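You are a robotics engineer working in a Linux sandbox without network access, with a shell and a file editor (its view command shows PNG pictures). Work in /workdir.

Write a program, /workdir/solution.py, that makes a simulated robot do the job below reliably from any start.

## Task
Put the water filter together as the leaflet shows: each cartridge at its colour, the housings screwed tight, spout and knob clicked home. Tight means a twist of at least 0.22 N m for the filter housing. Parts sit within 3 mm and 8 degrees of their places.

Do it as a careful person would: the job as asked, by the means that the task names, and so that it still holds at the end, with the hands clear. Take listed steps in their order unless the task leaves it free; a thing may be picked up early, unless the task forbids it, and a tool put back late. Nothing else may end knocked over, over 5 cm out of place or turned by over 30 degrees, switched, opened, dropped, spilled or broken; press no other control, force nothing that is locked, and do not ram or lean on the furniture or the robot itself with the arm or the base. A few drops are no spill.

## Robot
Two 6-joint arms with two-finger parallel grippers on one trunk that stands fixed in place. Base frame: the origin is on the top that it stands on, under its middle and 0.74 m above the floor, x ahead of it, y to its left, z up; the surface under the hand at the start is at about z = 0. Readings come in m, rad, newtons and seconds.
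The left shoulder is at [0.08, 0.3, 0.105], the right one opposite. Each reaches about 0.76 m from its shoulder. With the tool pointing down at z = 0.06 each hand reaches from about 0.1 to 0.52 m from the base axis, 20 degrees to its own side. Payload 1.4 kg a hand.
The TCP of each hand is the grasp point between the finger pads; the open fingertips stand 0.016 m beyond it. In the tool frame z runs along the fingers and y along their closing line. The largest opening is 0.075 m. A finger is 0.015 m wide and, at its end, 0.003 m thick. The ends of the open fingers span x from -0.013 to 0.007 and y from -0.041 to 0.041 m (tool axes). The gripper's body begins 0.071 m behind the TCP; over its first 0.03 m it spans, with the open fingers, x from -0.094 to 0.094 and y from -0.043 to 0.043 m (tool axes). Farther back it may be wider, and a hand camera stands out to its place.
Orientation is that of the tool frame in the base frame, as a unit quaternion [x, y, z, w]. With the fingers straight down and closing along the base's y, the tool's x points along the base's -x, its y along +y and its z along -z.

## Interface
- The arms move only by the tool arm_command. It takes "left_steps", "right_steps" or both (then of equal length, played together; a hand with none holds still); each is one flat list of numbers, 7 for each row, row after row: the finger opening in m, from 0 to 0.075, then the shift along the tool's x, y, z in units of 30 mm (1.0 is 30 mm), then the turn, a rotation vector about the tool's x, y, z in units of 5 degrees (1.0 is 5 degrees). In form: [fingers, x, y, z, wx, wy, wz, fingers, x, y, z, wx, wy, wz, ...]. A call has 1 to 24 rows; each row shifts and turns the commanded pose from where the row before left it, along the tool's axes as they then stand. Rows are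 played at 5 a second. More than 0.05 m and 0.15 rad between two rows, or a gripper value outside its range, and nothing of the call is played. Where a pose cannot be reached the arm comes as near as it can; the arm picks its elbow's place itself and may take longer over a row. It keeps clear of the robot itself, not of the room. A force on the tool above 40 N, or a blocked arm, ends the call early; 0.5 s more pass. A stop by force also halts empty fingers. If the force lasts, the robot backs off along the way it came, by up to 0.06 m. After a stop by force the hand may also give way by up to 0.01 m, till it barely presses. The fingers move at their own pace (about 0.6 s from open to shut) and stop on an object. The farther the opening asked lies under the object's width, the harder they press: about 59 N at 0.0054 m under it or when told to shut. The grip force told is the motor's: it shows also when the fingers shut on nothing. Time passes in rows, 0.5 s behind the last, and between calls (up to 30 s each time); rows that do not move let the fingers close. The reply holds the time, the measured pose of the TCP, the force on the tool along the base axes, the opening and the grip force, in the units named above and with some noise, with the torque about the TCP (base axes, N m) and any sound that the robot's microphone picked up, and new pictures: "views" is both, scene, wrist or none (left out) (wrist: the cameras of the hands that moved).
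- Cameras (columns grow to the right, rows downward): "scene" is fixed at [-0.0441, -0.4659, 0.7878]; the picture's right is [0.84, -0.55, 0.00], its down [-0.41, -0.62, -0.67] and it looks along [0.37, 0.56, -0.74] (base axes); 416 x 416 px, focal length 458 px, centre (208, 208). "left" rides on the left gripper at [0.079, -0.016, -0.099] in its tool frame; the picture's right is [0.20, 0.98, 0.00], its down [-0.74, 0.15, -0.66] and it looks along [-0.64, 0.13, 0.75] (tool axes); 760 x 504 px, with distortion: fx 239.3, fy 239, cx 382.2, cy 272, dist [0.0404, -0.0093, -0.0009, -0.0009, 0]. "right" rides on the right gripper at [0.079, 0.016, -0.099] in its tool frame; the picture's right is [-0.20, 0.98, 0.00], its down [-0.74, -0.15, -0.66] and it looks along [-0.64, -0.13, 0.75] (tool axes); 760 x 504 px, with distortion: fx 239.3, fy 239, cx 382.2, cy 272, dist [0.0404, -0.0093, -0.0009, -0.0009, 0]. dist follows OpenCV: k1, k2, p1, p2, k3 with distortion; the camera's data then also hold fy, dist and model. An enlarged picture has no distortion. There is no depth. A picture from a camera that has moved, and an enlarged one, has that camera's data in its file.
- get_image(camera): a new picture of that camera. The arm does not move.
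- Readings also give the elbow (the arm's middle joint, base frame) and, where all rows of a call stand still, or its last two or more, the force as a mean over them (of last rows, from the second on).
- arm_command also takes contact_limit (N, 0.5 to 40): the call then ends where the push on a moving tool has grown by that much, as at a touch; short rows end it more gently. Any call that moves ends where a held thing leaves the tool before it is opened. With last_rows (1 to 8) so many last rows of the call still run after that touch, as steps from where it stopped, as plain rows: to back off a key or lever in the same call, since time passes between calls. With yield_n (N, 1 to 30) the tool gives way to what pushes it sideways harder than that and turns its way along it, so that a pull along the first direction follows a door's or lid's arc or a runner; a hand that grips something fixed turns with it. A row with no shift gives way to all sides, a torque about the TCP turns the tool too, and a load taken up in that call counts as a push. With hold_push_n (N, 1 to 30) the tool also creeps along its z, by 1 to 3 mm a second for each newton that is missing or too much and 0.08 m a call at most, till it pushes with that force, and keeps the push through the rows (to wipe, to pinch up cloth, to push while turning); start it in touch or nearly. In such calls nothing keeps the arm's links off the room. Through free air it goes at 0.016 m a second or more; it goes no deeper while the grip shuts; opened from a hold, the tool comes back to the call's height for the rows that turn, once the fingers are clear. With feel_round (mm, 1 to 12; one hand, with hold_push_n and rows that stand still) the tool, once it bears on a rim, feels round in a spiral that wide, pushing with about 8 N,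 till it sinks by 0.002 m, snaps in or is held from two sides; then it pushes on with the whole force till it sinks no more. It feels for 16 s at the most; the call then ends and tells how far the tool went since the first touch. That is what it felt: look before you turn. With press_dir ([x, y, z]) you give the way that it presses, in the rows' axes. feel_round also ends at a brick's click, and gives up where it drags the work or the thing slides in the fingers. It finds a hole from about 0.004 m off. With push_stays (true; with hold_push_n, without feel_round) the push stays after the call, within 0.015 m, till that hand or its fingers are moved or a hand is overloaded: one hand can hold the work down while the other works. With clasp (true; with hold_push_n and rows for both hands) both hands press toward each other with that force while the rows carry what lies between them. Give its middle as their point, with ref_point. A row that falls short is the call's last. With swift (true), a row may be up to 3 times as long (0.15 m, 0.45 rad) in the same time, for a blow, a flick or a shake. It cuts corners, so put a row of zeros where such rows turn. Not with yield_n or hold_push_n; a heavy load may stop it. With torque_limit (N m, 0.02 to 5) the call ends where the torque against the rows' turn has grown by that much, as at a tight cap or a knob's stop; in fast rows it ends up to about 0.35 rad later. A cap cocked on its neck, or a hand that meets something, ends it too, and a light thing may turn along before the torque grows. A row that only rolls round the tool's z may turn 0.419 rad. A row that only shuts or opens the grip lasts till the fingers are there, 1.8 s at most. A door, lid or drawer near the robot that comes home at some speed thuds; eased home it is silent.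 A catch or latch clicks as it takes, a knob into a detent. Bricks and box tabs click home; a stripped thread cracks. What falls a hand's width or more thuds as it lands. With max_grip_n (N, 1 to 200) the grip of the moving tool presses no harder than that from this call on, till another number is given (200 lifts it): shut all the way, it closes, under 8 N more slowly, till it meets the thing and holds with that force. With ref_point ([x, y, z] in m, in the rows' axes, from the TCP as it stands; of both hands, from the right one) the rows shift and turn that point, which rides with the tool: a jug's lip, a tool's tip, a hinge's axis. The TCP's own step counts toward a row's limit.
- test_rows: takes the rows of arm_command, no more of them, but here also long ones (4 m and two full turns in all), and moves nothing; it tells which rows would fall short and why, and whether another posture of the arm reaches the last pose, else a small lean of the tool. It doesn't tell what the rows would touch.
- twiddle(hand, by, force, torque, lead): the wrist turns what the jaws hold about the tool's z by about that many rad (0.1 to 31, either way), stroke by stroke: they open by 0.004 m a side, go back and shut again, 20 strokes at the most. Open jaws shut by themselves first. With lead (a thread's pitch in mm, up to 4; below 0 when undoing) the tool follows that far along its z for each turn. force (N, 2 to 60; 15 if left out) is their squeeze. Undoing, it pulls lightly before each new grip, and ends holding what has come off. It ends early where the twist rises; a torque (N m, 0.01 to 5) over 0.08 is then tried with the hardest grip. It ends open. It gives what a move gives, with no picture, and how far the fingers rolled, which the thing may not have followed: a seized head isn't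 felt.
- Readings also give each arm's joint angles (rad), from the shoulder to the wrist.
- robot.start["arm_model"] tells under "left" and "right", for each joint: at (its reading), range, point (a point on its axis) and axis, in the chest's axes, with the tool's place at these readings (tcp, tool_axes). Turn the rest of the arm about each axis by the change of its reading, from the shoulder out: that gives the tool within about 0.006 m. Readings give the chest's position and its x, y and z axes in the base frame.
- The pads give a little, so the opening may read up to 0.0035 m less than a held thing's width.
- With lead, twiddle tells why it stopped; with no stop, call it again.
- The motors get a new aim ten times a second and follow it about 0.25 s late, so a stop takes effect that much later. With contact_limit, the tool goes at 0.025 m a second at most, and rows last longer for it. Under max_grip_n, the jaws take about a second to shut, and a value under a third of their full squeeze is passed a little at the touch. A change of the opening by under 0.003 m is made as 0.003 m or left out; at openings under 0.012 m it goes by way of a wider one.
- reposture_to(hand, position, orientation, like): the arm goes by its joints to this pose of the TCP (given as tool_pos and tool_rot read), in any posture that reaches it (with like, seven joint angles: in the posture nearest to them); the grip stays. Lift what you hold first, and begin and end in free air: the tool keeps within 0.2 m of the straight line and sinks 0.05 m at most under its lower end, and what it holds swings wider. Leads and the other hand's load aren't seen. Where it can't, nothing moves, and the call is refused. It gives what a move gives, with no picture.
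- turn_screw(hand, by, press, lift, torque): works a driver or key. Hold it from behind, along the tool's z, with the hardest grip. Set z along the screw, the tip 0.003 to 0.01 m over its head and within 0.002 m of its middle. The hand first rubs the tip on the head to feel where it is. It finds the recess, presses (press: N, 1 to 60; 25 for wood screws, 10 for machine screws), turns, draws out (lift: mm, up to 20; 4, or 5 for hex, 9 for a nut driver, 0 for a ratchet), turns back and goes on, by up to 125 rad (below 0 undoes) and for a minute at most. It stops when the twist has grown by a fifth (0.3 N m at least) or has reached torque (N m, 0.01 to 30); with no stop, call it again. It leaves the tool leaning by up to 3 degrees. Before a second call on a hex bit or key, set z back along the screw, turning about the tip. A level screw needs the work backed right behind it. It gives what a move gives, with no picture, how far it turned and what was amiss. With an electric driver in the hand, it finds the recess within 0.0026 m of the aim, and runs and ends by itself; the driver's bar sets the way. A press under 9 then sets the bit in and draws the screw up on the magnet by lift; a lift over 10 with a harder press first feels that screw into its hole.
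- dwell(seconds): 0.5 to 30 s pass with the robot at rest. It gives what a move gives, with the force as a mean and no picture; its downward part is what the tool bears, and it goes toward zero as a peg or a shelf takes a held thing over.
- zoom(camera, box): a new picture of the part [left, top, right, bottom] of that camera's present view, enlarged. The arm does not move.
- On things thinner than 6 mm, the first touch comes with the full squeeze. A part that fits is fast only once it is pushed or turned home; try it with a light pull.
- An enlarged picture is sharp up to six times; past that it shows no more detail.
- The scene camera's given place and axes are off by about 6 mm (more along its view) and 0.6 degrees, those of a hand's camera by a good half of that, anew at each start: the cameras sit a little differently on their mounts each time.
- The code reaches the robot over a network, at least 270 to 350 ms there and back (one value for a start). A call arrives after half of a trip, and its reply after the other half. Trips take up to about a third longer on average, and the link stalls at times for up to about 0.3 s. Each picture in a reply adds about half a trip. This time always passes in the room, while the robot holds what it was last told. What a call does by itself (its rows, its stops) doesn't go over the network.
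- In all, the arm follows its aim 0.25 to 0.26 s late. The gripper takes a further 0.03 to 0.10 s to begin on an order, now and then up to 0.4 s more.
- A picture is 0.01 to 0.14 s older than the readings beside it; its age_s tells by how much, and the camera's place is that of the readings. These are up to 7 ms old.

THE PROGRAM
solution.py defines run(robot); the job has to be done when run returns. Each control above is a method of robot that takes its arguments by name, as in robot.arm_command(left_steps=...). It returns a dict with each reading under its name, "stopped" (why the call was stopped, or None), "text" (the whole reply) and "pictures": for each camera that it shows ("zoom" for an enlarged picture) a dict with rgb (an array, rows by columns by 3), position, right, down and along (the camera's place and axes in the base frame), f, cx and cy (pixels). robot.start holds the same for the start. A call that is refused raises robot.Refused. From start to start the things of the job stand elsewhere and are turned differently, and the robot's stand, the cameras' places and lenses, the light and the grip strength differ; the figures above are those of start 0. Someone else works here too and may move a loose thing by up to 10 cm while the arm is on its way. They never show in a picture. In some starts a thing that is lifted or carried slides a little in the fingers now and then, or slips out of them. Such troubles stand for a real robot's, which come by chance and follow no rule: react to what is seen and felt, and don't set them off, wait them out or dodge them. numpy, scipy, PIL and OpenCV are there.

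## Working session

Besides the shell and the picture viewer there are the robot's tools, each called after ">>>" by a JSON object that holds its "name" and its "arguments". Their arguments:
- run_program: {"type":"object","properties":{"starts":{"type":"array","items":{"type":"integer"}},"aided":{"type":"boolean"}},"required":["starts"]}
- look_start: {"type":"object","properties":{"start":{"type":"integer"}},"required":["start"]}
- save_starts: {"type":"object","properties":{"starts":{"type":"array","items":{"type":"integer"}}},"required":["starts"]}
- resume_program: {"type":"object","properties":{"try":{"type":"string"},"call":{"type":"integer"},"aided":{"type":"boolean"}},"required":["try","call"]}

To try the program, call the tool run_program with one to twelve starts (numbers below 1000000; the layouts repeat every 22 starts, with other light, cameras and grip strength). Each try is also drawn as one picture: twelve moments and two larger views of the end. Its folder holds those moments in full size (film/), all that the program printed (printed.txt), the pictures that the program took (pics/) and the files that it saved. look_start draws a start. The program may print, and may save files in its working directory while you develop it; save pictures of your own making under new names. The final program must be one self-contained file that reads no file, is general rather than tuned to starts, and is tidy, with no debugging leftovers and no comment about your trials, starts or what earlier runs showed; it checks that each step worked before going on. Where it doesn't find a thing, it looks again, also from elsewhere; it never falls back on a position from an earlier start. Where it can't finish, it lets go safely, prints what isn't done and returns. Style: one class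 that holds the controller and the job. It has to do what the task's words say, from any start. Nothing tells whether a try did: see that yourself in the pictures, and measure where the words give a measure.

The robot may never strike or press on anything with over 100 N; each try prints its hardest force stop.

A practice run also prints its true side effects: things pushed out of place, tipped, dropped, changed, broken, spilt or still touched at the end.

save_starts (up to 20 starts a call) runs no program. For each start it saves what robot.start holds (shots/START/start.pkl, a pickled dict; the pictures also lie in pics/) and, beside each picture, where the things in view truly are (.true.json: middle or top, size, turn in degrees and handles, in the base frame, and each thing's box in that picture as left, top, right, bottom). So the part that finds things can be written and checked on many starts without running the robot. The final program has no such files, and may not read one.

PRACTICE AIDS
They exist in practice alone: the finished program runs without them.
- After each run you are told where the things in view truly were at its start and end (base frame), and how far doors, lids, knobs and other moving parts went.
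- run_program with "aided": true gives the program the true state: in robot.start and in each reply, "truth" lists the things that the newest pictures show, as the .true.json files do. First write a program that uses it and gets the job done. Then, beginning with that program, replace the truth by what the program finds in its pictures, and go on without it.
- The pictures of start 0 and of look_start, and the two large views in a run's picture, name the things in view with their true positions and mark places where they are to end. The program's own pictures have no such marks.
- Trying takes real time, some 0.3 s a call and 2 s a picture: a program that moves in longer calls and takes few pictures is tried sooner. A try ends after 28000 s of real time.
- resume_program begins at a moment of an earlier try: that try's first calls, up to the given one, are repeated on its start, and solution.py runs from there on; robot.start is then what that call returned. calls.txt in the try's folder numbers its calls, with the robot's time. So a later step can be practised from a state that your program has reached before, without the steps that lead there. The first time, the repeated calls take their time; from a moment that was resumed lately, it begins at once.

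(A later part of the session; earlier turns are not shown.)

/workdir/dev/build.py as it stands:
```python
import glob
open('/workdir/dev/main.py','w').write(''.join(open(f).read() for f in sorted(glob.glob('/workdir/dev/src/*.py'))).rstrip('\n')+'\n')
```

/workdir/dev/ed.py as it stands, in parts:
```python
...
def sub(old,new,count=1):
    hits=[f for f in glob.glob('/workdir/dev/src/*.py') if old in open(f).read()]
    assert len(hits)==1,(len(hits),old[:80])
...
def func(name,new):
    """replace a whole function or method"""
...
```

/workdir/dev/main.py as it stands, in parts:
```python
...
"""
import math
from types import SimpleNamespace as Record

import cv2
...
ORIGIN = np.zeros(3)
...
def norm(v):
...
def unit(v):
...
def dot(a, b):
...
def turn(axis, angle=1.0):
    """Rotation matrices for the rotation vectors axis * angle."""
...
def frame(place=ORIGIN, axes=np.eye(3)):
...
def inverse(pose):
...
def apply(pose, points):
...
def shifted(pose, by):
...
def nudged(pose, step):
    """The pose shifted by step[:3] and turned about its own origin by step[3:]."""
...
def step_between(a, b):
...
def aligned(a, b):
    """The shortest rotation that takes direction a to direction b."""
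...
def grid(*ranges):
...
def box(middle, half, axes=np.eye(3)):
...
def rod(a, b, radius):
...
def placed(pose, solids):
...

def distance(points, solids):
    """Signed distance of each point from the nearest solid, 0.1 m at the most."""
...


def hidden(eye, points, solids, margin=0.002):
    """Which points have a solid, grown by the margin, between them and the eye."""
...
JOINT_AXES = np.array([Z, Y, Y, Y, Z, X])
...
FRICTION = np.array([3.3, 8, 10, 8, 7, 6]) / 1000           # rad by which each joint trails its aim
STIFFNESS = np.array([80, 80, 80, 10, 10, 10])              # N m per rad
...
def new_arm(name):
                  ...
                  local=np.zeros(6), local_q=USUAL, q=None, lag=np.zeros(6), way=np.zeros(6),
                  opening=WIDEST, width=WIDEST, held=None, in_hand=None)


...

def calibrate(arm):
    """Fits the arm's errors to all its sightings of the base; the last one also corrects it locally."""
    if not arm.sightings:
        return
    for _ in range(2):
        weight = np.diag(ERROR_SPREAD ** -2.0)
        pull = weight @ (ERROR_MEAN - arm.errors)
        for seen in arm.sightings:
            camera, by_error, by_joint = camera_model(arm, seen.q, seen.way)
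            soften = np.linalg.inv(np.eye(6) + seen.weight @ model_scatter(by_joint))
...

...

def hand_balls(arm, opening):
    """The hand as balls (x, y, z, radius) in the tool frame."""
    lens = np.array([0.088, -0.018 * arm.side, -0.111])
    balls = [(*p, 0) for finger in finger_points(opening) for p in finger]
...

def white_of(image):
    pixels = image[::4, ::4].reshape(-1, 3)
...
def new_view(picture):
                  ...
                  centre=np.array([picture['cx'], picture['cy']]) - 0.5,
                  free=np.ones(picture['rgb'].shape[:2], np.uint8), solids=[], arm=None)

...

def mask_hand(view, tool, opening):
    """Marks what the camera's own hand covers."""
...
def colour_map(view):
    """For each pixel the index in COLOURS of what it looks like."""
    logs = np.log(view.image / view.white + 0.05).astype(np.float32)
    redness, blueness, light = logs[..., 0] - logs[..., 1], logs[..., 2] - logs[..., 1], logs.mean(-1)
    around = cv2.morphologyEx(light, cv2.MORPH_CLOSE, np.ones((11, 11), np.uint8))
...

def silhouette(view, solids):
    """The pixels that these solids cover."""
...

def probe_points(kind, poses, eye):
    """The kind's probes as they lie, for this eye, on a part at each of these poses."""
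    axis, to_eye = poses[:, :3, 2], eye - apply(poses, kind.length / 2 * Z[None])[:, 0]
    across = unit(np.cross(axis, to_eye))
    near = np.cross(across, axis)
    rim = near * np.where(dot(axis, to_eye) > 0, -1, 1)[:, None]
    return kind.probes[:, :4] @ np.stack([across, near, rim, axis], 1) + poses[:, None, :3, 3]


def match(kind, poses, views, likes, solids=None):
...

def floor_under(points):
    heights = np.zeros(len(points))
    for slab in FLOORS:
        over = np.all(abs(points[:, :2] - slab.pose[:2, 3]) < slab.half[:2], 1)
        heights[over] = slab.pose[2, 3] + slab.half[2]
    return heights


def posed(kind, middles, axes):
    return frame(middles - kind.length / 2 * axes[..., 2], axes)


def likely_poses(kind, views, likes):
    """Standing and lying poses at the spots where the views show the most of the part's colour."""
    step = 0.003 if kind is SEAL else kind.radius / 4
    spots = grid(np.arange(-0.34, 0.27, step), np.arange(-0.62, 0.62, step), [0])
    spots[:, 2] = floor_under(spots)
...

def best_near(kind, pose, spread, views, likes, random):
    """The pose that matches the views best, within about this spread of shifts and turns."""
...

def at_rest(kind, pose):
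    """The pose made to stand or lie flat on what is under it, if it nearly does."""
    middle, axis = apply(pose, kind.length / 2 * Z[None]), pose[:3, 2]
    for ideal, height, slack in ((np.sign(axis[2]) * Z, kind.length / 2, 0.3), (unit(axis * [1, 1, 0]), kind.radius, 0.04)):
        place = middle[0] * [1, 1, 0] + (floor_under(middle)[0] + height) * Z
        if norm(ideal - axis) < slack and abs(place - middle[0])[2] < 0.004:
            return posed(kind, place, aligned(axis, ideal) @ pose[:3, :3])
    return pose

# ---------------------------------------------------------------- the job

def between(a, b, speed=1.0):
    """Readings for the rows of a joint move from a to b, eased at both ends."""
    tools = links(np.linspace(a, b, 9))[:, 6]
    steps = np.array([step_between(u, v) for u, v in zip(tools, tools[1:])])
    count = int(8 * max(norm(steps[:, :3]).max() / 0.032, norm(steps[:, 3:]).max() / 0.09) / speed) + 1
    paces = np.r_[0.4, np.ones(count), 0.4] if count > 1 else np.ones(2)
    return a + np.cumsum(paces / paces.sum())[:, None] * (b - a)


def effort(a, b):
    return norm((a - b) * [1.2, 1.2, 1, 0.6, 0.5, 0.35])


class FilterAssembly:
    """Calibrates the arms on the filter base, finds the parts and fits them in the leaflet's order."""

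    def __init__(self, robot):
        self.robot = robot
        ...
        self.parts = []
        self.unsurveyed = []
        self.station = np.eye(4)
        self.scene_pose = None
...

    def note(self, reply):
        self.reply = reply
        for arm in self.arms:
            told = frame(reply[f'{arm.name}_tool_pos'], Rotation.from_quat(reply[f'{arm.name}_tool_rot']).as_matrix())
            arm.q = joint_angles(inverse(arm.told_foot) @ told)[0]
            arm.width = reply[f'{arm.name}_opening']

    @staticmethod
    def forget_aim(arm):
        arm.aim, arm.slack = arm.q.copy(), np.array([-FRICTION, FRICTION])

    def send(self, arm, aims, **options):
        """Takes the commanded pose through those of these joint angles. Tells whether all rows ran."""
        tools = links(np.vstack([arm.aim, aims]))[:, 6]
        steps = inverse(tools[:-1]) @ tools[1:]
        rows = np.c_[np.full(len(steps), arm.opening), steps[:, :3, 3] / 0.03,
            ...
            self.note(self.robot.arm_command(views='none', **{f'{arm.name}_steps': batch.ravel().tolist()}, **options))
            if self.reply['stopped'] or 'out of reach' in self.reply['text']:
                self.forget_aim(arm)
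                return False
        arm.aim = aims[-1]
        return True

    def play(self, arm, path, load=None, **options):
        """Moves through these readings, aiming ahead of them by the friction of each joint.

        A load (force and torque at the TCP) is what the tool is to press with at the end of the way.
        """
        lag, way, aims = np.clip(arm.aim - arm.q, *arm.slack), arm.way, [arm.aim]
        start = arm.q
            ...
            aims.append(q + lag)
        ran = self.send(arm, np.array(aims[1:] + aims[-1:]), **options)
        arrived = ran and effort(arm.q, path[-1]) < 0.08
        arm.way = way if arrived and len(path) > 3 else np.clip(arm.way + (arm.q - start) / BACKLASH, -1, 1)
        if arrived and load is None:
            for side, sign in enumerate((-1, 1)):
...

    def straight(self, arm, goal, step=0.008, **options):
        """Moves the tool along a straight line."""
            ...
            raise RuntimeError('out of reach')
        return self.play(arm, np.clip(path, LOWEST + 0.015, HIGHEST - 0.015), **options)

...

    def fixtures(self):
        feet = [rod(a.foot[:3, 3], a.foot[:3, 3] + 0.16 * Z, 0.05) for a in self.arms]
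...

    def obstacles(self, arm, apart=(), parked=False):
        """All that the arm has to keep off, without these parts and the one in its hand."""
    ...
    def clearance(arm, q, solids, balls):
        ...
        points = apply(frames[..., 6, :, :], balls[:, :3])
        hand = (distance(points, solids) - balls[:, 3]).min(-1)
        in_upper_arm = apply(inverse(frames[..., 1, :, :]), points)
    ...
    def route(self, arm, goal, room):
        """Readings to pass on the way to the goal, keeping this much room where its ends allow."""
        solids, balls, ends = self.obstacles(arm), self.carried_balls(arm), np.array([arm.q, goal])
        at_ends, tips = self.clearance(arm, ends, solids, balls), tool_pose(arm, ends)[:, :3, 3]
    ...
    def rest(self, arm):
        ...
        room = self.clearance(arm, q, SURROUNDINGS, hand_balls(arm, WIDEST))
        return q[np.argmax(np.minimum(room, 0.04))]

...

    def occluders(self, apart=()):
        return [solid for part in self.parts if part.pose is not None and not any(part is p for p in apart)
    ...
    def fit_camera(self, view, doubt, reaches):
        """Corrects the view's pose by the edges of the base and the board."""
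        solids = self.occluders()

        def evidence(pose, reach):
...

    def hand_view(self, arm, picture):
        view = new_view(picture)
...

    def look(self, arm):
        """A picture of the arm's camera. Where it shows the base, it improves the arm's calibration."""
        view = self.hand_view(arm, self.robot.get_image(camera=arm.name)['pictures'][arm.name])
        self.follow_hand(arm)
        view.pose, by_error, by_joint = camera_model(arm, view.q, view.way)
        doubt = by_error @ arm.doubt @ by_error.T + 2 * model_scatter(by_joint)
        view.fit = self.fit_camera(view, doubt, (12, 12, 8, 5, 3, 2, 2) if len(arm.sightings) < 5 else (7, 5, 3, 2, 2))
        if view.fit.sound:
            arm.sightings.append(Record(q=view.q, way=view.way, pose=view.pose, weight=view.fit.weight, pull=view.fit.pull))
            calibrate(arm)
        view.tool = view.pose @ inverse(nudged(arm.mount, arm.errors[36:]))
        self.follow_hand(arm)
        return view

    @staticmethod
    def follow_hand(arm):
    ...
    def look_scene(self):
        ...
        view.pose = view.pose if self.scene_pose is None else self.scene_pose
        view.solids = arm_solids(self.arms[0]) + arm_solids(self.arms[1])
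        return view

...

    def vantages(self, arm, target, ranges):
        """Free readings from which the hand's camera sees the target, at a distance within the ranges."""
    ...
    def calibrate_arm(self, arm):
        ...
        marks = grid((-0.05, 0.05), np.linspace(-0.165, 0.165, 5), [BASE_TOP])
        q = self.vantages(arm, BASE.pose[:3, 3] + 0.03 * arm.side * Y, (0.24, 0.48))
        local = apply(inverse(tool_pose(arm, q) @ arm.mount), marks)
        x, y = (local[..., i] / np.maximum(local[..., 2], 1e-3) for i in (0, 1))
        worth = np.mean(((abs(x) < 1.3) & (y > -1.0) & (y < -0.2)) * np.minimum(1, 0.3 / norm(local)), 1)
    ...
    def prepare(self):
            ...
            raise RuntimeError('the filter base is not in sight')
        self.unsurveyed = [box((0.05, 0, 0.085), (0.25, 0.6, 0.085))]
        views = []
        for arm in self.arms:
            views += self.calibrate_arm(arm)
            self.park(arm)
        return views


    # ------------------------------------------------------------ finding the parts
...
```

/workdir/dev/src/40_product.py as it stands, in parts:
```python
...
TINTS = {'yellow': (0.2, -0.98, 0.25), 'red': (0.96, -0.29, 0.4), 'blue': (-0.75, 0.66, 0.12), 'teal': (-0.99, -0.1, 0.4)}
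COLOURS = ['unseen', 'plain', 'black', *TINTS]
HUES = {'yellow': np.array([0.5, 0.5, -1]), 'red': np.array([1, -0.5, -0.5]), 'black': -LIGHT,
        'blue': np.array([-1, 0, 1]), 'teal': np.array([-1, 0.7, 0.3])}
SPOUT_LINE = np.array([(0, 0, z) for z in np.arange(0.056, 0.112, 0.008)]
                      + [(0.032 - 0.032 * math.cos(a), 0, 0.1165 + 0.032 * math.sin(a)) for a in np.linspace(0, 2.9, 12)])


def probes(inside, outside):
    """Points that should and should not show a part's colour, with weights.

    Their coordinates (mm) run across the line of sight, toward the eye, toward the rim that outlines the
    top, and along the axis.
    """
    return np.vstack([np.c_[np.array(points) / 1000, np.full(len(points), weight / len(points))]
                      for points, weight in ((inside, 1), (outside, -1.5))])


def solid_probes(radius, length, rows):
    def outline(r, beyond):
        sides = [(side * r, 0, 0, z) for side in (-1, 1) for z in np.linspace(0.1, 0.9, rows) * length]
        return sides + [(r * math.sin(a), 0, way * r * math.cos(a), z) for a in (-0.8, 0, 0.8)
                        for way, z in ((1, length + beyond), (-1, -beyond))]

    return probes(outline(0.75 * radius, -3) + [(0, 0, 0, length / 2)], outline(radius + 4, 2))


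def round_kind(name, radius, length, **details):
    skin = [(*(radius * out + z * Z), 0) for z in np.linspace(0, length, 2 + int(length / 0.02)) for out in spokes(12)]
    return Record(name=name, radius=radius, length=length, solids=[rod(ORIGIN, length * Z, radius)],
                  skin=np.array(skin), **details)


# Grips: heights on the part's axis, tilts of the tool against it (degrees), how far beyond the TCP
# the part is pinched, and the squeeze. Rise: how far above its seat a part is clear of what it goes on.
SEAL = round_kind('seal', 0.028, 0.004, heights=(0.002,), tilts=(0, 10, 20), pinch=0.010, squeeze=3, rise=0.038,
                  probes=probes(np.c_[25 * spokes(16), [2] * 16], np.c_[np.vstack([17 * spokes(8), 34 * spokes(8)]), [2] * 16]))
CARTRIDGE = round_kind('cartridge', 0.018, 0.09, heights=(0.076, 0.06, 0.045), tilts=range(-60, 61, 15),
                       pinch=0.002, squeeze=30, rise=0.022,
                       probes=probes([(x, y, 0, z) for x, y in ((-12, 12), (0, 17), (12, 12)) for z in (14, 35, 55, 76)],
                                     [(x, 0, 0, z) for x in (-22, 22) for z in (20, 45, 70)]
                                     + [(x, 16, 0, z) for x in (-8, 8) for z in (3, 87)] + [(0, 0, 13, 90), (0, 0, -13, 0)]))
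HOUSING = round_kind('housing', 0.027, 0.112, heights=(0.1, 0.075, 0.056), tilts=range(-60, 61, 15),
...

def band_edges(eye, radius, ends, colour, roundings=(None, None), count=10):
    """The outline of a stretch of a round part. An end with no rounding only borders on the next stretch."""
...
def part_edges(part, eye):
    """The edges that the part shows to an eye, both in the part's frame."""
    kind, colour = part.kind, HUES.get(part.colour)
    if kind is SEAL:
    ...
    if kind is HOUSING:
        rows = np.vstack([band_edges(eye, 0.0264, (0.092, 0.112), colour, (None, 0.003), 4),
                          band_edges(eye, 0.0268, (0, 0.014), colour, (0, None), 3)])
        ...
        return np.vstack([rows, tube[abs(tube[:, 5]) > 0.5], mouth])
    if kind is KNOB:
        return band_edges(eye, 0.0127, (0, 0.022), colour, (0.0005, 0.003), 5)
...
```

```bash
cd /workdir/dev; cp -r src src_old; python - <<'E'
s=open('src/40_product.py').read()
a=s.index('HUES = {');b=s.index('def band_edges')
s=s[:a]+'''HUES = {'yellow': np.array([0.5, 0.5, -1]), 'red': np.array([1, -0.5, -0.5]), 'black': -LIGHT,
        'blue': np.array([-1, 0, 1]), 'teal': np.array([-1, 0.7, 0.3]), 'chrome': ANY}
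SPOUT_LINE = np.array([(0, 0, z) for z in np.arange(0.056, 0.112, 0.008)]
                      + [(0.032 - 0.032 * math.cos(a), 0, 0.1165 + 0.032 * math.sin(a)) for a in np.linspace(0, 2.9, 12)])


def probes(inside, outside):
    """Points that should and should not show a part's colour, with weights.

    Their coordinates (mm) run across the line of sight, toward the eye, toward the rim that outlines the
    top, and along the axis.
    """
    return np.vstack([np.c_[np.array(points) / 1000, np.full(len(points), weight / len(points))]
                      for points, weight in ((inside, 1), (outside, -1.5))])


def solid_probes(radius, length, rows):
    def outline(r, beyond):
        sides = [(side * r, 0, 0, z) for side in (-1, 1) for z in np.linspace(0.1, 0.9, rows) * length]
        return sides + [(r * math.sin(a), 0, way * r * math.cos(a), z) for a in (-0.8, 0, 0.8)
                        for way, z in ((1, length + beyond), (-1, -beyond))]

    return probes(outline(0.75 * radius, -3) + [(0, 0, 0, length / 2)], outline(radius + 4, 2))


def round_kind(name, radius, length, **details):
    skin = [(*(radius * out + z * Z), 0) for z in np.linspace(0, length, 2 + int(length / 0.02)) for out in spokes(12)]
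    return Record(name=name, radius=radius, length=length, solids=[rod(ORIGIN, length * Z, radius)],
                  skin=np.array(skin), **details)


# A part is gripped at one of the heights on its axis, or that far aside of it, with the tool tilted against
# it by one of the tilts (degrees), and pinched so far beyond the TCP. On its way down to its seat it is
# measured anew at each of the stops.
SEAL = round_kind(
    'seal', 0.0275, 0.004, width=0.005, heights=(0.003, 0.0047), asides=(-0.025, 0.025), tilts=(0, 10, 20),
    pinch=0.013, squeeze=15, stops=(0.038, 0.022, 0.019),
    probes=probes(np.c_[25 * spokes(16), [2] * 16], np.c_[np.vstack([17 * spokes(8), 34 * spokes(8)]), [2] * 16]))
CARTRIDGE = round_kind(
    'cartridge', 0.0177, 0.09, width=0.0345, heights=(0.076, 0.06, 0.045), asides=(0,), tilts=range(-90, 91, 15),
    pinch=0.003, squeeze=35, stops=(0.024, 0.022),
    probes=probes([(x, y, 0, z) for x, y in ((-12, 12), (0, 17), (12, 12)) for z in (14, 35, 55, 76)],
                  [(x, 0, 0, z) for x in (-22, 22) for z in (20, 45, 70)]
                  + [(x, 16, 0, z) for x in (-8, 8) for z in (3, 87)] + [(0, 0, 13, 90), (0, 0, -13, 0)]))
HOUSING = round_kind(
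    'housing', 0.0268, 0.112, width=0.052, heights=(0.1, 0.075, 0.056), asides=(0,), tilts=range(-90, 91, 15),
    pinch=0.002, squeeze=40, stops=(0.099, 0.08, 0.008, 0.005), probes=solid_probes(27, 112, 4))
KNOB = round_kind(
    'knob', 0.0127, 0.022, width=0.025, heights=(0.013,), asides=(0,), tilts=range(-90, 91, 15),
    pinch=0.008, squeeze=45, stops=(0.015, 0.013), probes=solid_probes(13, 22, 2))
SPOUT = Record(
    name='spout', radius=0.007, length=0.153, width=0.008, heights=(0.11, 0.1, 0.085), asides=(0,),
    tilts=range(-80, 81, 20), pinch=0.002, squeeze=200, stops=(0.022, 0.02),
    solids=[rod(ORIGIN, 0.05 * Z, 0.009), rod(0.05 * Z, SPOUT_LINE[7], 0.0045)]
    + [rod(a, 2 * b - a, 0.0055) for a, b in zip(SPOUT_LINE[7::2], SPOUT_LINE[8::2])],
    skin=np.array([(0, 0, z, 0.009) for z in (0.009, 0.022, 0.035, 0.048)] + [(*p, 0.006) for p in SPOUT_LINE]))
THREAD = 0.0095                                             # how far a housing sinks as it is screwed on


def leaflet_steps(label_colours):
    """Each step: the kind and colour of its part, and the pose in which the part is set on."""
    def step(kind, colour, place, height, heading=0.0):
        return Record(kind=kind, colour=colour, seat=frame((*place[:2], height), turn(Z, heading)), part=None, tries=0)

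    return [step(SEAL, 'black', neck, BASE_TOP) for neck in NECKS] \\
        + [step(CARTRIDGE, colour, neck, NECK_TOP) for neck, colour in zip(NECKS, label_colours)] \\
        + [step(HOUSING, 'blue', neck, 0.059) for neck in NECKS] \\
        + [step(KNOB, 'teal', STEM, 0.049), step(SPOUT, 'chrome', SOCKET, 0.046, -math.pi / 2)]


'''+s[b:]
a=s.index("        rows = np.vstack([band_edges(eye, 0.0264");b=s.index("    if kind is KNOB:")
s=s[:a]+'''        rows = np.vstack([band_edges(eye, 0.0264, (0.094, 0.112), colour, (None, 0.003), 4),
                          band_edges(eye, 0.0268, (0, 0.016), colour, (0, None), 3)])
        inner = (rows[:, 2] > 0.015) & (rows[:, 2] < 0.095) & (abs(rows[:, 8]) == 1)
        rows[inner, 9:] = ANY
        rows[inner & (rows[:, 8] * (eye[2] - rows[:, 2]) > 0), :2] *= 0.865       # seen through the clear wall
        tube = band_edges(eye, 0.0255, (0.022, 0.088), ANY, count=8)
        return np.vstack([rows, tube[abs(tube[:, 5]) > 0.5]])
'''+s[b:]
s=s.replace("kind, colour = part.kind, HUES.get(part.colour)","kind, colour = part.kind, HUES[part.colour]")
open('src/40_product.py','w').write(s)
E
cat > /tmp/e.py <<'E'
import sys; sys.path.insert(0,'/workdir/dev')
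from ed import *
func('distance','''
def distance(points, solids, most=0.1):
    """Signed distance of each point from the nearest solid, up to the most."""
    flat = np.ascontiguousarray(points.reshape(-1, 3).T, np.float32)
    least = np.full(flat.shape[1], most, np.float32)
    low, high = flat.min(1, initial=9) - most, flat.max(1, initial=-9) + most
    for solid in solids:
        middle, axes = solid.pose[:3, 3], solid.pose[:3, :3]
        reach = abs(axes) @ solid.half
        if np.all((middle + reach > low) & (middle - reach < high)):
            x, y, z = np.abs(np.float32(axes.T) @ flat - np.float32(middle @ axes)[:, None])
            hx, hy, hz = solid.half.tolist()
            over = (np.sqrt(x * x + y * y) - hx, z - hz) if solid.round else (x - hx, y - hy, z - hz)
            outside = np.sqrt(sum(np.maximum(o, 0) ** 2 for o in over))
            least = np.minimum(least, np.where(outside > 0, outside, np.maximum.reduce(over)))
    return least.reshape(points.shape[:-1])
''')
sub("held=None, in_hand=None)","held=None, in_hand=None, way_out=None)")
func('best_near','''
def best_near(kind, pose, pivot, spread, views, likes, random):
    """The pose that matches the views best, within about this spread along and about the pivot's axes."""
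    def poses(steps):
        return pivot @ frame(steps[..., :3] * spread[:3], turn(steps[..., 3:] * spread[3:])) @ inverse(pivot) @ pose

    step, width = np.zeros(6), np.ones(6)
    for _ in range(5):
        steps = step + width * random.normal(size=(200, 6))
        best = steps[np.argsort(0.01 * norm(steps) ** 2 - match(kind, poses(steps), views, likes)[0])[:20]]
        step, width = best.mean(0), 0.8 * best.std(0) + 0.2 * width
    return poses(step)
''')
func('posed','''
def posed(kind, middles, axes):
    return frame(middles - kind.length / 2 * axes[..., 2], axes)


def middle_of(kind, pose):
    return pose[..., :3, 3] + kind.length / 2 * pose[..., :3, 2]
''')
func('probe_points','''
def probe_points(kind, poses, eye):
    """The kind's probes as they lie, for this eye, on a part at each of these poses."""
    axis, to_eye = poses[:, :3, 2], eye - middle_of(kind, poses)
    across = unit(np.cross(axis, to_eye))
    near = np.cross(across, axis)
    rim = near * np.where(dot(axis, to_eye) > 0, -1, 1)[:, None]
    return kind.probes[:, :4] @ np.stack([across, near, rim, axis], 1) + poses[:, None, :3, 3]
''')
func('floor_under','''
def floor_under(points):
    heights = np.zeros(points.shape[:-1])
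    for slab in FLOORS:
        over = np.all(abs(points[..., :2] - slab.pose[:2, 3]) < slab.half[:2], -1)
        heights = np.where(over, slab.pose[2, 3] + slab.half[2], heights)
    return heights
''')
func('at_rest','''
def at_rest(kind, pose):
    """The pose made to stand or lie flat on what is under it, or None if it is far from doing so."""
    middle, axis = middle_of(kind, pose), pose[:3, 2]
    for ideal, height, slack in ((np.sign(axis[2]) * Z, kind.length / 2, 0.3), (unit(axis * [1, 1, 0]), kind.radius, 0.04)):
        place = middle * [1, 1, 0] + (floor_under(middle) + height) * Z
        if norm(ideal - axis) < slack and norm(place - middle) < 0.004:
            return posed(kind, place, aligned(axis, ideal) @ pose[:3, :3])
    return None


def end_vote(part, view, solids):
    """Above 0 if the view bears out which end of the part is the open one: only the closed end looks smooth."""
    kind, vote = part.kind, 0.0
    face = np.vstack([0.18 * ring * spokes(4 * ring) for ring in (1, 2, 3, 4)])
    x, y = face[:, :2].T
    smooth = np.c_[x * 0 + 1, x, y, x * x, x * y, y * y]
    for end, way in ((0, -1), (kind.length, 1)):
        points = apply(part.pose, face * kind.radius + end * Z)
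        to_eye = view.pose[:3, 3] - points.mean(0)
        facing = way * unit(to_eye) @ part.pose[:3, 2]
        pixels = facing * 1.7 * kind.radius * view.focal[0] / norm(to_eye)
        if 0.42 < facing < 0.88 and pixels > 14 and in_sight(view, points, solids).all():
            logs = np.log(sample(view.image, project(view, points)) + 10)
            rough = norm(np.std(logs - smooth @ np.linalg.lstsq(smooth, logs, rcond=None)[0], 0))
            vote -= way * np.clip(math.log(rough / 0.08) / 0.4, -1, 1) * min(pixels / 25, 1)
    return vote
''')
sub('''        self.unsurveyed = []
''','''        self.steps = []
        self.clicked = False
''')
func('note','''
    def note(self, reply):
        self.reply = reply
        self.clicked |= 'snap' in str(reply.get('heard'))
        for arm in self.arms:
            told = frame(reply[f'{arm.name}_tool_pos'], Rotation.from_quat(reply[f'{arm.name}_tool_rot']).as_matrix())
            arm.q = joint_angles(inverse(arm.told_foot) @ told)[0]
            arm.width = reply[f'{arm.name}_opening']
            self.follow_hand(arm)

    @staticmethod
    def follow_hand(arm):
        if arm.held is not None:
            arm.held.pose = tool_pose(arm) @ arm.in_hand
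''')
s=open('/workdir/dev/src/70_looking.py').read()
s=s.replace('''    @staticmethod
    def follow_hand(arm):
        if arm.held is not None:
            arm.held.pose = tool_pose(arm) @ arm.in_hand

''','');open('/workdir/dev/src/70_looking.py','w').write(s)
sub('''    def play(self, arm, path, load=None, **options):
        """Moves through these readings, aiming ahead of them by the friction of each joint.

        A load (force and torque at the TCP) is what the tool is to press with at the end of the way.
        """
''','''    def play(self, arm, path, touching=False):
        """Moves through these readings, aiming ahead of them by the friction of each joint.

        Moves that touch nothing also teach how large that friction is.
        """
''')
sub("ran = self.send(arm, np.array(aims[1:] + aims[-1:]), **options)","ran = self.send(arm, np.array(aims[1:] + aims[-1:]))")
sub("if arrived and load is None:","if arrived and not touching:")
sub("def straight(self, arm, goal, step=0.008, **options):","def straight(self, arm, goal, step=0.008, touching=False):")
sub("HIGHEST - 0.015), **options)","HIGHEST - 0.015), touching)")
sub('''            if self.reply['stopped'] or 'out of reach' in self.reply['text']:
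                self.forget_aim(arm)
                return False
        arm.aim = aims[-1]
        return True
''','''            if self.reply['stopped'] or 'out of reach' in self.reply['text']:
                self.forget_aim(arm)
                if arm.held is not None and not self.holds(arm):
                    raise RuntimeError(f'the {arm.held.kind.name} slipped out of the fingers')
                return False
        arm.aim = aims[-1]
        return True

    def holds(self, arm):
        return 'left the tool' not in str(self.reply['stopped']) and arm.width > 0.6 * arm.held.kind.width
''')
func('fixtures','''
    def robot_feet(self):
        feet = [rod(a.foot[:3, 3], a.foot[:3, 3] + 0.16 * Z, 0.05) for a in self.arms]
        plates = [box(a.foot[:3, 3] - 0.01 * X, (0.038, 0.105, 0.008)) for a in self.arms]
        return feet + plates + placed(inverse(self.station), [rod(ORIGIN, 0.12 * Z, 0.055)])

    def part_solids(self, apart=None):
        return [solid for part in self.parts if part.pose is not None and part is not apart
                for solid in placed(part.pose, part.kind.solids)]
''')
func('obstacles','''
    def obstacles(self, arm, apart, other_at):
        """All that the arm has to keep off, but for one part, with the other arm at these readings."""
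        return [TABLE, BOARD, BASE] + SURROUNDINGS + FITTINGS + self.robot_feet() + self.part_solids(apart) \\
            + arm_solids(self.other(arm), other_at)

    def in_the_way(self, arm):
        """What the arm has to keep off now. While a part's place is unknown, it could be anywhere."""
        unknown = {part.kind for part in self.parts if part.pose is None and part.kind is not SEAL}
        anywhere = [box((0, 0, 0), (0.3, 0.62, 0.125))] if unknown else []
        return self.obstacles(arm, arm.held, self.other(arm).q) + anywhere \\
            + [post(HOLDER - 0.02 * Y, 0.165, 0.05)] * (SPOUT in unknown)
'''.replace("{part.kind for part","[part.kind for part").replace("is not SEAL}","is not SEAL]").replace("(SPOUT in unknown)","any(kind is SPOUT for kind in unknown)"))
sub("hand = (distance(points, solids) - balls[:, 3]).min(-1)","hand = (distance(points, solids, 0.065) - balls[:, 3]).min(-1)")
sub("solids, balls, ends = self.obstacles(arm), self","solids, balls, ends = self.in_the_way(arm), self")
sub("np.argmax(np.minimum(room, 0.04))","np.argmax(np.minimum(room, 0.03))")
func('occluders','')
sub("        solids = self.occluders()\n","        solids = self.part_solids()\n")
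func('zoom','')
func('hand_view','''
    def hand_view(self, arm):
        view = new_view(self.robot.get_image(camera=arm.name)['pictures'][arm.name])
        view.q = joint_angles(inverse(arm.told_foot) @ view.pose @ inverse(arm.told_mount))[0]
        view.way, view.solids = arm.way, arm_solids(self.other(arm)) + arm_solids(arm)[:1] + self.robot_feet()
        view.pose = arm.mount
        mask_hand(view, arm.width)
        return view
''')
func('mask_hand','''
def mask_hand(view, opening):
    """Marks what the camera's own hand covers; the view's pose is that in the tool frame."""
    palm = grid((-0.1, -0.04, 0.009), np.linspace(-1, 1, 7) * (opening / 2 + 0.031), (-0.061, -0.09))
    for piece in finger_points(opening) + [palm]:
        cv2.fillConvexPoly(view.free, cv2.convexHull(project(view, piece).astype(np.int32)), 0)
    view.free = cv2.erode(view.free, np.ones((7, 7), np.uint8))
''')
sub(", solids=[], arm=None)",", solids=[])")
func('look','''
    def look(self, arm):
        """A picture of the arm's camera. Where it shows the base, it improves the arm's calibration."""
        view = self.hand_view(arm)
        view.pose, by_error, by_joint = camera_model(arm, view.q, view.way)
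        doubt = by_error @ arm.doubt @ by_error.T + 2 * model_scatter(by_joint)
        view.fit = self.fit_camera(view, doubt, (12, 12, 8, 5, 3, 2, 2) if len(arm.sightings) < 5 else (7, 5, 3, 2, 2))
        if view.fit.sound:
            arm.sightings.append(Record(q=view.q, way=view.way, pose=view.pose, weight=view.fit.weight, pull=view.fit.pull))
            calibrate(arm)
        view.pose, view.tool = camera_model(arm, view.q, view.way, True)[0], true_links(arm, view.q, view.way)[6]
        view.colours = colour_map(view)
        self.follow_hand(arm)
        return view
''')
sub('''        view.solids = arm_solids(self.arms[0]) + arm_solids(self.arms[1])
''','''        view.solids = arm_solids(self.arms[0]) + arm_solids(self.arms[1]) + self.robot_feet()
        view.colours = colour_map(view)
''')
func('white_of','')
sub('''    logs = np.log(view.image / view.white + 0.05).astype(np.float32)
''','''    pixels = view.image[::4, ::4].reshape(-1, 3)
    white = pixels[np.argsort(pixels.sum(1))[int(0.78 * len(pixels)):int(0.96 * len(pixels))]].mean(0)
    logs = np.log(view.image / white + 0.05).astype(np.float32)
''')
func('vantages','''
    def vantages(self, arm, target, nearest, farthest):
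        """Free readings from which the hand's camera sees the target at such a distance, and the camera's poses."""
        q = self.random.uniform((-1.45, -1.0, -1.1, -0.2, -0.9, -1.5), (1.45, 0.9, 0.9, 1.42, 0.9, 1.5), (30000, 6))
        cameras = true_foot(arm) @ links(q)[:, 6] @ arm.mount
        seen = apply(inverse(cameras), target[None])[:, 0]
        x, y = (seen[:, :2] / np.maximum(seen[:, 2:], 1e-6)).T
        q = q[(abs(x) < 0.6) & (y > -0.8) & (y < -0.3) & (norm(seen) > nearest) & (norm(seen) < farthest)
              & (cameras[:, 2, 3] < 0.42)][:900]
        q = q[readings_for(arm, tool_pose(arm, q))[1] > 0.1]
        q = q[self.clearance(arm, q, self.in_the_way(arm), self.carried_balls(arm)) > 0.025][:250]
        return q, tool_pose(arm, q) @ arm.mount
''')
sub('''        q = self.vantages(arm, BASE.pose[:3, 3] + 0.03 * arm.side * Y, (0.24, 0.48))
        local = apply(inverse(tool_pose(arm, q) @ arm.mount), marks)
''','''        q, cameras = self.vantages(arm, BASE.pose[:3, 3] + 0.03 * arm.side * Y, 0.22, 0.48)
        local = apply(inverse(cameras), marks)
''')
sub('''        calibrate(arm)
        return views

    def prepare(self):
        found''','''        calibrate(arm)
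        views = [view for view in views if view.fit.sound]
        for view, seen in zip(views, arm.sightings):
            view.pose = seen.pose
        return views

    def prepare(self):
        """Calibrates both arms, reads the labels and finds the parts."""
        found''')
sub('''        self.unsurveyed = [box((0.05, 0, 0.085), (0.25, 0.6, 0.085))]
''','''        self.parts = [Record(kind=step.kind, colour=step.colour, pose=None, last_place=None, vote=0, fast=False)
                      for step in leaflet_steps(CARTRIDGE_COLOURS)[::-1]]
''')
sub('''            self.park(arm)
        return views
''','''            self.park(arm)
        self.steps = leaflet_steps(read_labels(views))
        self.locate_lost(views + [self.look_scene()])
''')
func('refit','')
sub("COLOURS = ['unseen'","CARTRIDGE_COLOURS = ('black', 'yellow', 'red')\nCOLOURS = ['unseen'")
sub("import math\n","import math\nfrom itertools import permutations\n")
sub('''def silhouette(view, solids):''','''def read_labels(views):
    """The colours of the three labels on the base."""
    points = LABELS[:, None] + np.linspace(-0.012, 0.012, 5)[:, None] * Y
    seen = np.hstack([sample(view.colours, project(view, points), cv2.INTER_NEAREST) for view in views])
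    return max(permutations(CARTRIDGE_COLOURS),
               key=lambda order: sum(np.sum(row == COLOURS.index(colour)) for row, colour in zip(seen, order)))


def silhouette(view, solids):''')
E
python /tmp/e.py
cat > src/72_parts.py <<'E'

    # ------------------------------------------------------------ finding the parts

    def likes(self, part, views):
        explained = [solid for other in self.parts if other.colour == part.colour and other is not part
                     and other.pose is not None for solid in placed(other.pose, other.kind.solids)]
        return [likeness(view, part.colour, explained + RAILS * (part.colour == 'black')) for view in views]

    def hiding(self, part):
        """What may hide this part. A housing's clear wall and a seal's hole hide nothing worth the name."""
        return [BASE] + FITTINGS[:6:2] * (part.kind is SEAL) \
            + [solid for other in self.parts if other.pose is not None and other is not part and other.kind is not SEAL
               and not (part.kind is HOUSING and norm(other.pose[:2, 3] - part.pose[:2, 3]) < 0.01)
               for solid in placed(other.pose, other.kind.solids)]

    def edges_seen(self, part, pose, views):
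        solids = self.hiding(part)
        edges = [moved(pose, part_edges(part, apply(inverse(pose), view.pose[None, :3, 3])[0])) for view in views]
        return [(view, rows[in_sight(view, rows[:, :3], solids)]) for view, rows in zip(views, edges)]

    def measure(self, part, views, pivot, spread):
        """Fits the part to the views; its pose may be off by about the spread along and about the pivot's axes."""
        kind, start, spread = part.kind, part.pose, np.array(spread)
        if kind is not SPOUT:
            likes = self.likes(part, views)
            start = best_near(kind, start, pivot, spread, views, likes, self.random)
        axes = pivot[:3, :3]
        lever = np.cross(axes.T, part.pose[:3, 3] - pivot[:3, 3]).T
        root = np.block([[axes, lever], [0 * axes, axes]]) * spread
        fit = fit_pose(start, part.pose, root @ root.T, lambda pose, _: self.edges_seen(part, pose, views), (5, 3, 2, 2))
        fit.score, fit.telling = len(views) * fit.share, len(views) * 0.6
        if kind is not SPOUT:
            fit.score, fit.telling = np.ravel(match(kind, fit.pose[None], views, likes, self.hiding(part)))
        fit.sound = fit.good >= 10 and fit.share > 0.35 and fit.score > 0.45 * fit.telling
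        return fit

    def guesses(self, part, views):
        """The most likely poses of a lost part: the best standing one, the best lying one and the best seat."""
        kind = part.kind
        if kind is SPOUT:
            poses = frame(HOLDER, turn(Z, np.arange(48) * math.tau / 48) @ turn(Y, 0.07))
            part.pose = poses[0]
            traces = [[trace(view, edges, 2) for view, edges in self.edges_seen(part, pose, views) if len(edges)]
                      for pose in poses]
            return [poses[np.argmax([sum(np.sum(found & (abs(off) < 1.5)) for off, _, found in t) for t in traces])]]
        likes = self.likes(part, views)
        poses = likely_poses(kind, views, likes)
        poses = poses[distance(middle_of(kind, poses), [BASE] + self.part_solids(part)) > 0.4 * min(kind.radius, kind.length)]
        seats = np.array([step.seat for step in self.steps if step.kind is kind])
        groups = [group for group in (poses[poses[:, 2, 2] > 0.5], poses[poses[:, 2, 2] < 0.5], seats) if len(group)]
        return [group[np.argmax(match(kind, group, views, likes)[0])] for group in groups]

    def locate_lost(self, views):
        """Seeks the lost parts in these views."""
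        for part in self.parts:
            if part.pose is None:
                kind, fits = part.kind, []
                for part.pose in self.guesses(part, views):
                    fit = self.measure(part, views, frame(middle_of(kind, part.pose)), [min(kind.radius / 5, 0.003 + kind.length / 40)] * 3 + [0.12] * 3)
                    resting = at_rest(kind, fit.pose)
                    fit.worth = fit.score * (0.5 + fit.share) * (1 if resting is None else 1.2)
                    fit.pose = fit.pose if resting is None else resting
                    fits.append(fit)
                best = max(fits, key=lambda fit: fit.worth)
                part.pose, part.vote = best.pose if best.sound and best.score > 1.1 else None, 0
                if part.pose is not None:
                    self.tell_ends(part, views)

    def tell_ends(self, part, views):
        """Turns the part's frame so that its open end is the lower one, as far as the views tell."""
        if part.kind is HOUSING or part.kind is KNOB:
            part.vote += sum(end_vote(part, view, self.hiding(part)) for view in views)
            if part.vote < 0:
                part.pose, part.vote = flipped(part.kind, part.pose), -part.vote
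        else:
            part.vote = math.inf

    def lose(self, part):
        part.last_place, part.pose = middle_of(part.kind, part.pose) * [1, 1, 0] + 0.03 * Z, None
        for step in self.steps:
            step.part = None if step.part is part else step.part

    def look_at(self, target, earlier, liking=lambda directions: 0):
        """A view of the target from the nearer arm, from another direction than the earlier views."""
        for arm in sorted(self.arms, key=lambda a: (a.held is not None, norm(a.foot[:3, 3] - target))):
            q, cameras = self.vantages(arm, target, 0.18, 0.4)
            if len(q):
                self.park(self.other(arm))
                eyes = cameras[:, :3, 3]
                directions = unit(eyes - target)
                solids = [s for s in self.part_solids() + self.robot_feet() if distance(target, [s]) > 0.005]
                news = np.min([norm(directions - unit(view.pose[:3, 3] - target)) for view in earlier] + [0 * q[:, 0] + 0.7], 0)
                merit = news + liking(directions) + 0.5 * directions[:, 2] - hidden(target, eyes, solids) - 0.15 * effort(q, arm.q)
                self.travel(arm, q[np.argmax(merit)])
                return self.look(arm)
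        return self.look_scene()

    def search(self, wanted):
        """Looks round for the lost parts: where they were last, then all over the table."""
        def lost():
            return [part for part in self.parts if part.pose is None]

        targets = [part.last_place for part in lost() if part.last_place is not None for _ in range(3)]
        if any(part.kind is wanted for part in lost()):
            targets += [np.array((x, side * y, 0.03)) for side in (1, -1)
                        for x, y in ((-0.12, 0.12), (-0.1, 0.33), (-0.12, 0.48), (0.12, 0.42), (0.13, 0.25), (0.12, 0.05))]
        views = [self.look_scene()] if targets else []
        for target in targets:
            if lost():
                views.append(self.look_at(target, views))
                self.locate_lost(views)
        for part in lost():
            part.last_place = None

    def make_sure_of_ends(self, part):
        views = []
        while part.vote < 0.9 and len(views) < 3:
            middle, axis = middle_of(part.kind, part.pose), part.pose[:3, 2]
            views.append(self.look_at(middle, views, lambda directions: -4 * abs(abs(directions @ axis) - 0.72)))
            self.confirm(part, views[-1])
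            self.tell_ends(part, views[-1:])

    def confirm(self, part, view):
        """Measures a resting part anew, and counts as lost whatever else the view fails to show."""
        for other in self.parts:
            if other.pose is not None and other.kind.length > 0.02 and other.kind is not SPOUT and not other.fast \
                    and other is not part and not any(step.part is other for step in self.steps[3:6] if self.steps[6].tries):
                score, telling = np.ravel(match(other.kind, other.pose[None], [view], self.likes(other, [view]), self.hiding(other)))
                if telling > 0.5 and score < -0.4 * telling:
                    self.lose(other)
        turning = 0.1 if abs(part.pose[2, 2]) < 0.7 or part.kind is SPOUT else 0.001
        fit = self.measure(part, [view], frame(middle_of(part.kind, part.pose)), [0.005, 0.005, 0.0015, 0.015, 0.015, turning])
        if not fit.sound:
            self.lose(part)
            raise RuntimeError(f'the {part.kind.name} is not where it was')
        part.pose = fit.pose
E
cat > src/80_plan.py <<'E'

    # ------------------------------------------------------------ planning a carry

    def handling(self, arm, part, pose, grips):
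        """How well the arm can take or leave the part at this pose with each grip: from 0 to 1."""
        kind, tools = part.kind, pose @ grips
        poses = np.stack([shifted(tools, share * lift_off(kind, pose) * Z) for share in (0, 0.35, 1)]
                         + [backed(tools, by) for by in (0.018, BACK_OFF)], -3)
        return self.merit(arm, part, poses, kind.width + 0.016)

    def merit(self, arm, part, poses, opening):
        """How well the tool gets through each row of poses, by room to move, clearance and ease of the wrist."""
        q, room = readings_for(arm, poses)
        room = np.minimum(room, 1.7 - abs(q[..., 0])).min(-1)
        merit, able = np.zeros(room.shape), room > 0.05
        if able.any():
            solids = self.obstacles(arm, part, self.rest(self.other(arm)))
            gap = self.clearance(arm, q[able], solids, hand_balls(arm, opening)).min(-1)
            strain = np.mean(q[able][..., 4] ** 2 + 0.3 * q[able][..., 5] ** 2, -1)
            fair = (0.4 + 0.6 * np.minimum(room[able] / 0.2, 1)) * (0.5 + 0.5 * np.minimum(gap / 0.01, 1))
            merit[able] = np.where(gap > 0.0012, fair / (1 + 0.15 * strain), 0)
        return merit

    def free_spots(self, kind, reach, count):
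        """Level spots with this much room round them: some that both arms reach well, some for each arm."""
        spots = grid(np.arange(-0.24, 0.22, 0.012), np.arange(-0.45, 0.45, 0.012), [0])
        floors = floor_under(spots[:, None] + (reach + 0.006) * spokes(8))
        spots[:, 2] = floors[:, 0]
        room = distance(spots + 0.012 * Z, [BASE] + SURROUNDINGS + FITTINGS + self.robot_feet() + self.part_solids()) - reach
        usable = (np.ptp(floors, axis=1) == 0) & (room > 0.02)
        spots, room = spots[usable], np.minimum(room[usable], 0.06)
        awkward = [abs(norm(spots - arm.foot[:3, 3]) - 0.3) for arm in self.arms]
        chosen = []
        for cost in [np.max(awkward, 0)] * (2 * count) + awkward * count:
            crowded = sum(norm(spots - spot) < 0.05 for spot in chosen)
            chosen += [spots[np.argmin(crowded + 0.4 * cost - room + 0.03 * norm(spots))]] if len(spots) else []
        return chosen

    def places(self, part, seat, grips, thoroughness):
        """Where the part can be left: its seat, then spots to stand it on, then to lay it on.

        Each has its merits for both arms and all grips, and the value of the best way on to the seat.
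        """
        kind, poses = part.kind, [seat]
        if thoroughness > 0 and kind is SPOUT:
            poses += [frame(HOLDER, turn(Z, k * math.pi / 2)) for k in range(4)]
        elif thoroughness > 0:
            poses += [frame(spot) for spot in self.free_spots(kind, kind.radius, 2)]
        if thoroughness > 1 and kind is not SPOUT and kind is not SEAL:
            poses += [posed(kind, spot + kind.radius * Z, turn(Z, k * math.pi / 2) @ turn(Y, math.pi / 2))
                      for spot in self.free_spots(kind, kind.length / 2, 1) for k in range(4)]
        merits = np.array([[self.handling(arm, part, pose, grips).max(-1) for arm in self.arms] for pose in poses])
        merits[0] *= seating_quality(kind, grips[:, 0])
        carries = np.max(merits[:, None] * merits[None], (2, 3))
        values = np.r_[1.0, np.zeros(len(poses) - 1)]
        for _ in range(3):
            values[1:] = 0.7 * np.max(carries[1:] * values, 1)
        return [Record(pose=pose, merits=m, value=value) for pose, m, value in zip(poses, merits, values)]

    def plan(self, part, seat):
        """The arm and the grip to take the part with, and the places to choose from then. None if there is no way."""
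        kind, grips = part.kind, grips_on(part.kind)
        axis = part.pose[:3, 2]
        if kind is not SPOUT and abs(axis[2]) < 0.95:
            level = unit(np.cross(Z, axis))
            part.pose = frame(part.pose[:3, 3], np.c_[np.cross(level, axis), level, axis])
        ends = [part.pose] + [flipped(kind, part.pose)] * (kind is CARTRIDGE or kind is SEAL)
        takes = np.array([[self.handling(arm, part, pose, grips) for arm in self.arms] for pose in ends])
        lever = norm(np.cross(grips[:, 0, :3, 3] - kind.length / 2 * Z, part.pose[2, :3]))
        takes *= 1 - 3 * lever[:, None] * (kind is not SEAL)
        for thoroughness, enough in enumerate((0.3, 0.04, 0) if takes.any() else ()):
            places = self.places(part, seat, grips, thoroughness)
            values = takes * np.max([place.merits * place.value for place in places], 0)[..., None]
            if values.max() > enough:
                end, arm, grip, way = np.unravel_index(values.argmax(), values.shape)
                part.pose = ends[end]
                return self.arms[arm], grips[grip, way], places
        return None

    def choose_place(self, arm, places):
        """The best of these places for the part as it is held now, turned as suits the arm; or None."""
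        kind, best, most = arm.held.kind, None, 0
        turns = frame(ORIGIN, turn(Z, WAYS[:1] if kind is SPOUT else WAYS))
        for place in places:
            values = self.handling(arm, arm.held, place.pose, turns @ inverse(arm.in_hand)) * (place.value + 1e-6)
            values *= seating_quality(kind, inverse(arm.in_hand)) if place is places[0] else 1
            if values.max() > most:
                best, most = place.pose @ turns[values.argmax()], values.max()
        return best
E
rm src/80_hands.py
cat > src/55_grips.py <<'E'


# ---------------------------------------------------------------- grips

WAYS = np.arange(24) * math.tau / 24
BACK_OFF = 0.05


def backed(tool, by=BACK_OFF):
    return tool @ frame(-by * Z)


def grips_on(kind):
    """The tool's poses in the part's frame: a row for each grip, of the ways round the part that come to the same."""
    height, aside, tilt = grid(kind.heights, kind.asides, np.radians(kind.tilts)).T
    tools = frame(np.c_[0 * aside, aside, height], tool_axes(0, tilt)) @ frame((-0.001, 0, -kind.pinch))
    grips = frame(ORIGIN, turn(Z, WAYS)) @ tools[:, None]
    grips = grips[:, ::2].reshape(-1, 1, 4, 4) if kind is SPOUT else grips
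    if kind is SEAL:
        return grips
    balls = hand_balls(1, kind.width + 0.016)
    gaps = [distance(apply(backed(grips[:, 0], by), balls[:, :3]), kind.solids) - balls[:, 3] for by in (0, 0.02, 0.04)]
    return grips[np.min(gaps, (0, 2)) > 0.004]


def seating_quality(kind, grips):
    """How well a part is seen, guided and pushed onto its seat with these grips."""
    tilt = np.degrees(np.arctan2(-grips[..., 2, 0], -grips[..., 2, 2]))
    if kind is KNOB or kind is SEAL:
        return np.interp(tilt, (-90, -45, -15, 0, 20, 45, 90), (0.02, 0.2, 0.8, 1, 1, 0.5, 0.02))
    return np.interp(tilt, (-90, -45, -15, 0, 15, 40, 60, 90), (0.02, 0.15, 0.3, 0.75, 1, 1, 0.55, 0.05))


def lift_off(kind, pose):
    """How far straight up a part at this pose has to go to be free."""
    return kind.stops[0] + 0.01 if floor_under(pose[:3, 3]) > 0.04 and pose[2, 2] > 0.9 else 0.03


def miss(pose, seat):
    """How far (m, rad) a part's lower end and axis are from the seat's."""
    return norm(pose[:3, 3] - seat[:3, 3]), norm(pose[:3, 2] - seat[:3, 2])
E
cat > src/90_job.py <<'E'

    # ------------------------------------------------------------ handling

    def reach_in(self, arm, part, grip, opening, back=BACK_OFF):
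        """Brings the open fingers round the part, after a close look at it. Tells whether it was still as planned."""
        self.park(self.other(arm))
        arm.opening, planned = min(opening, WIDEST), part.pose @ grip
        self.travel(arm, readings_for(arm, backed(planned, back))[0])
        self.confirm(part, self.look(arm))
        tool = part.pose @ grip
        if norm(step_between(planned, tool) * ([1] * 3 + [0.06] * 3)) > 0.008:
            return False
        arm.way_out = backed(tool, back)
        self.straight(arm, backed(tool, 0.022))
        self.straight(arm, tool, 0.005, touching=True)
        if norm(tool_pose(arm)[:3, 3] - tool[:3, 3]) > 0.005:
            raise RuntimeError(f'the fingers met something on their way to the {part.kind.name}')
        self.settle(arm, tool)
        return True

    def take(self, arm, part, grip):
        kind = part.kind
        if not self.reach_in(arm, part, grip, kind.width + 0.016):
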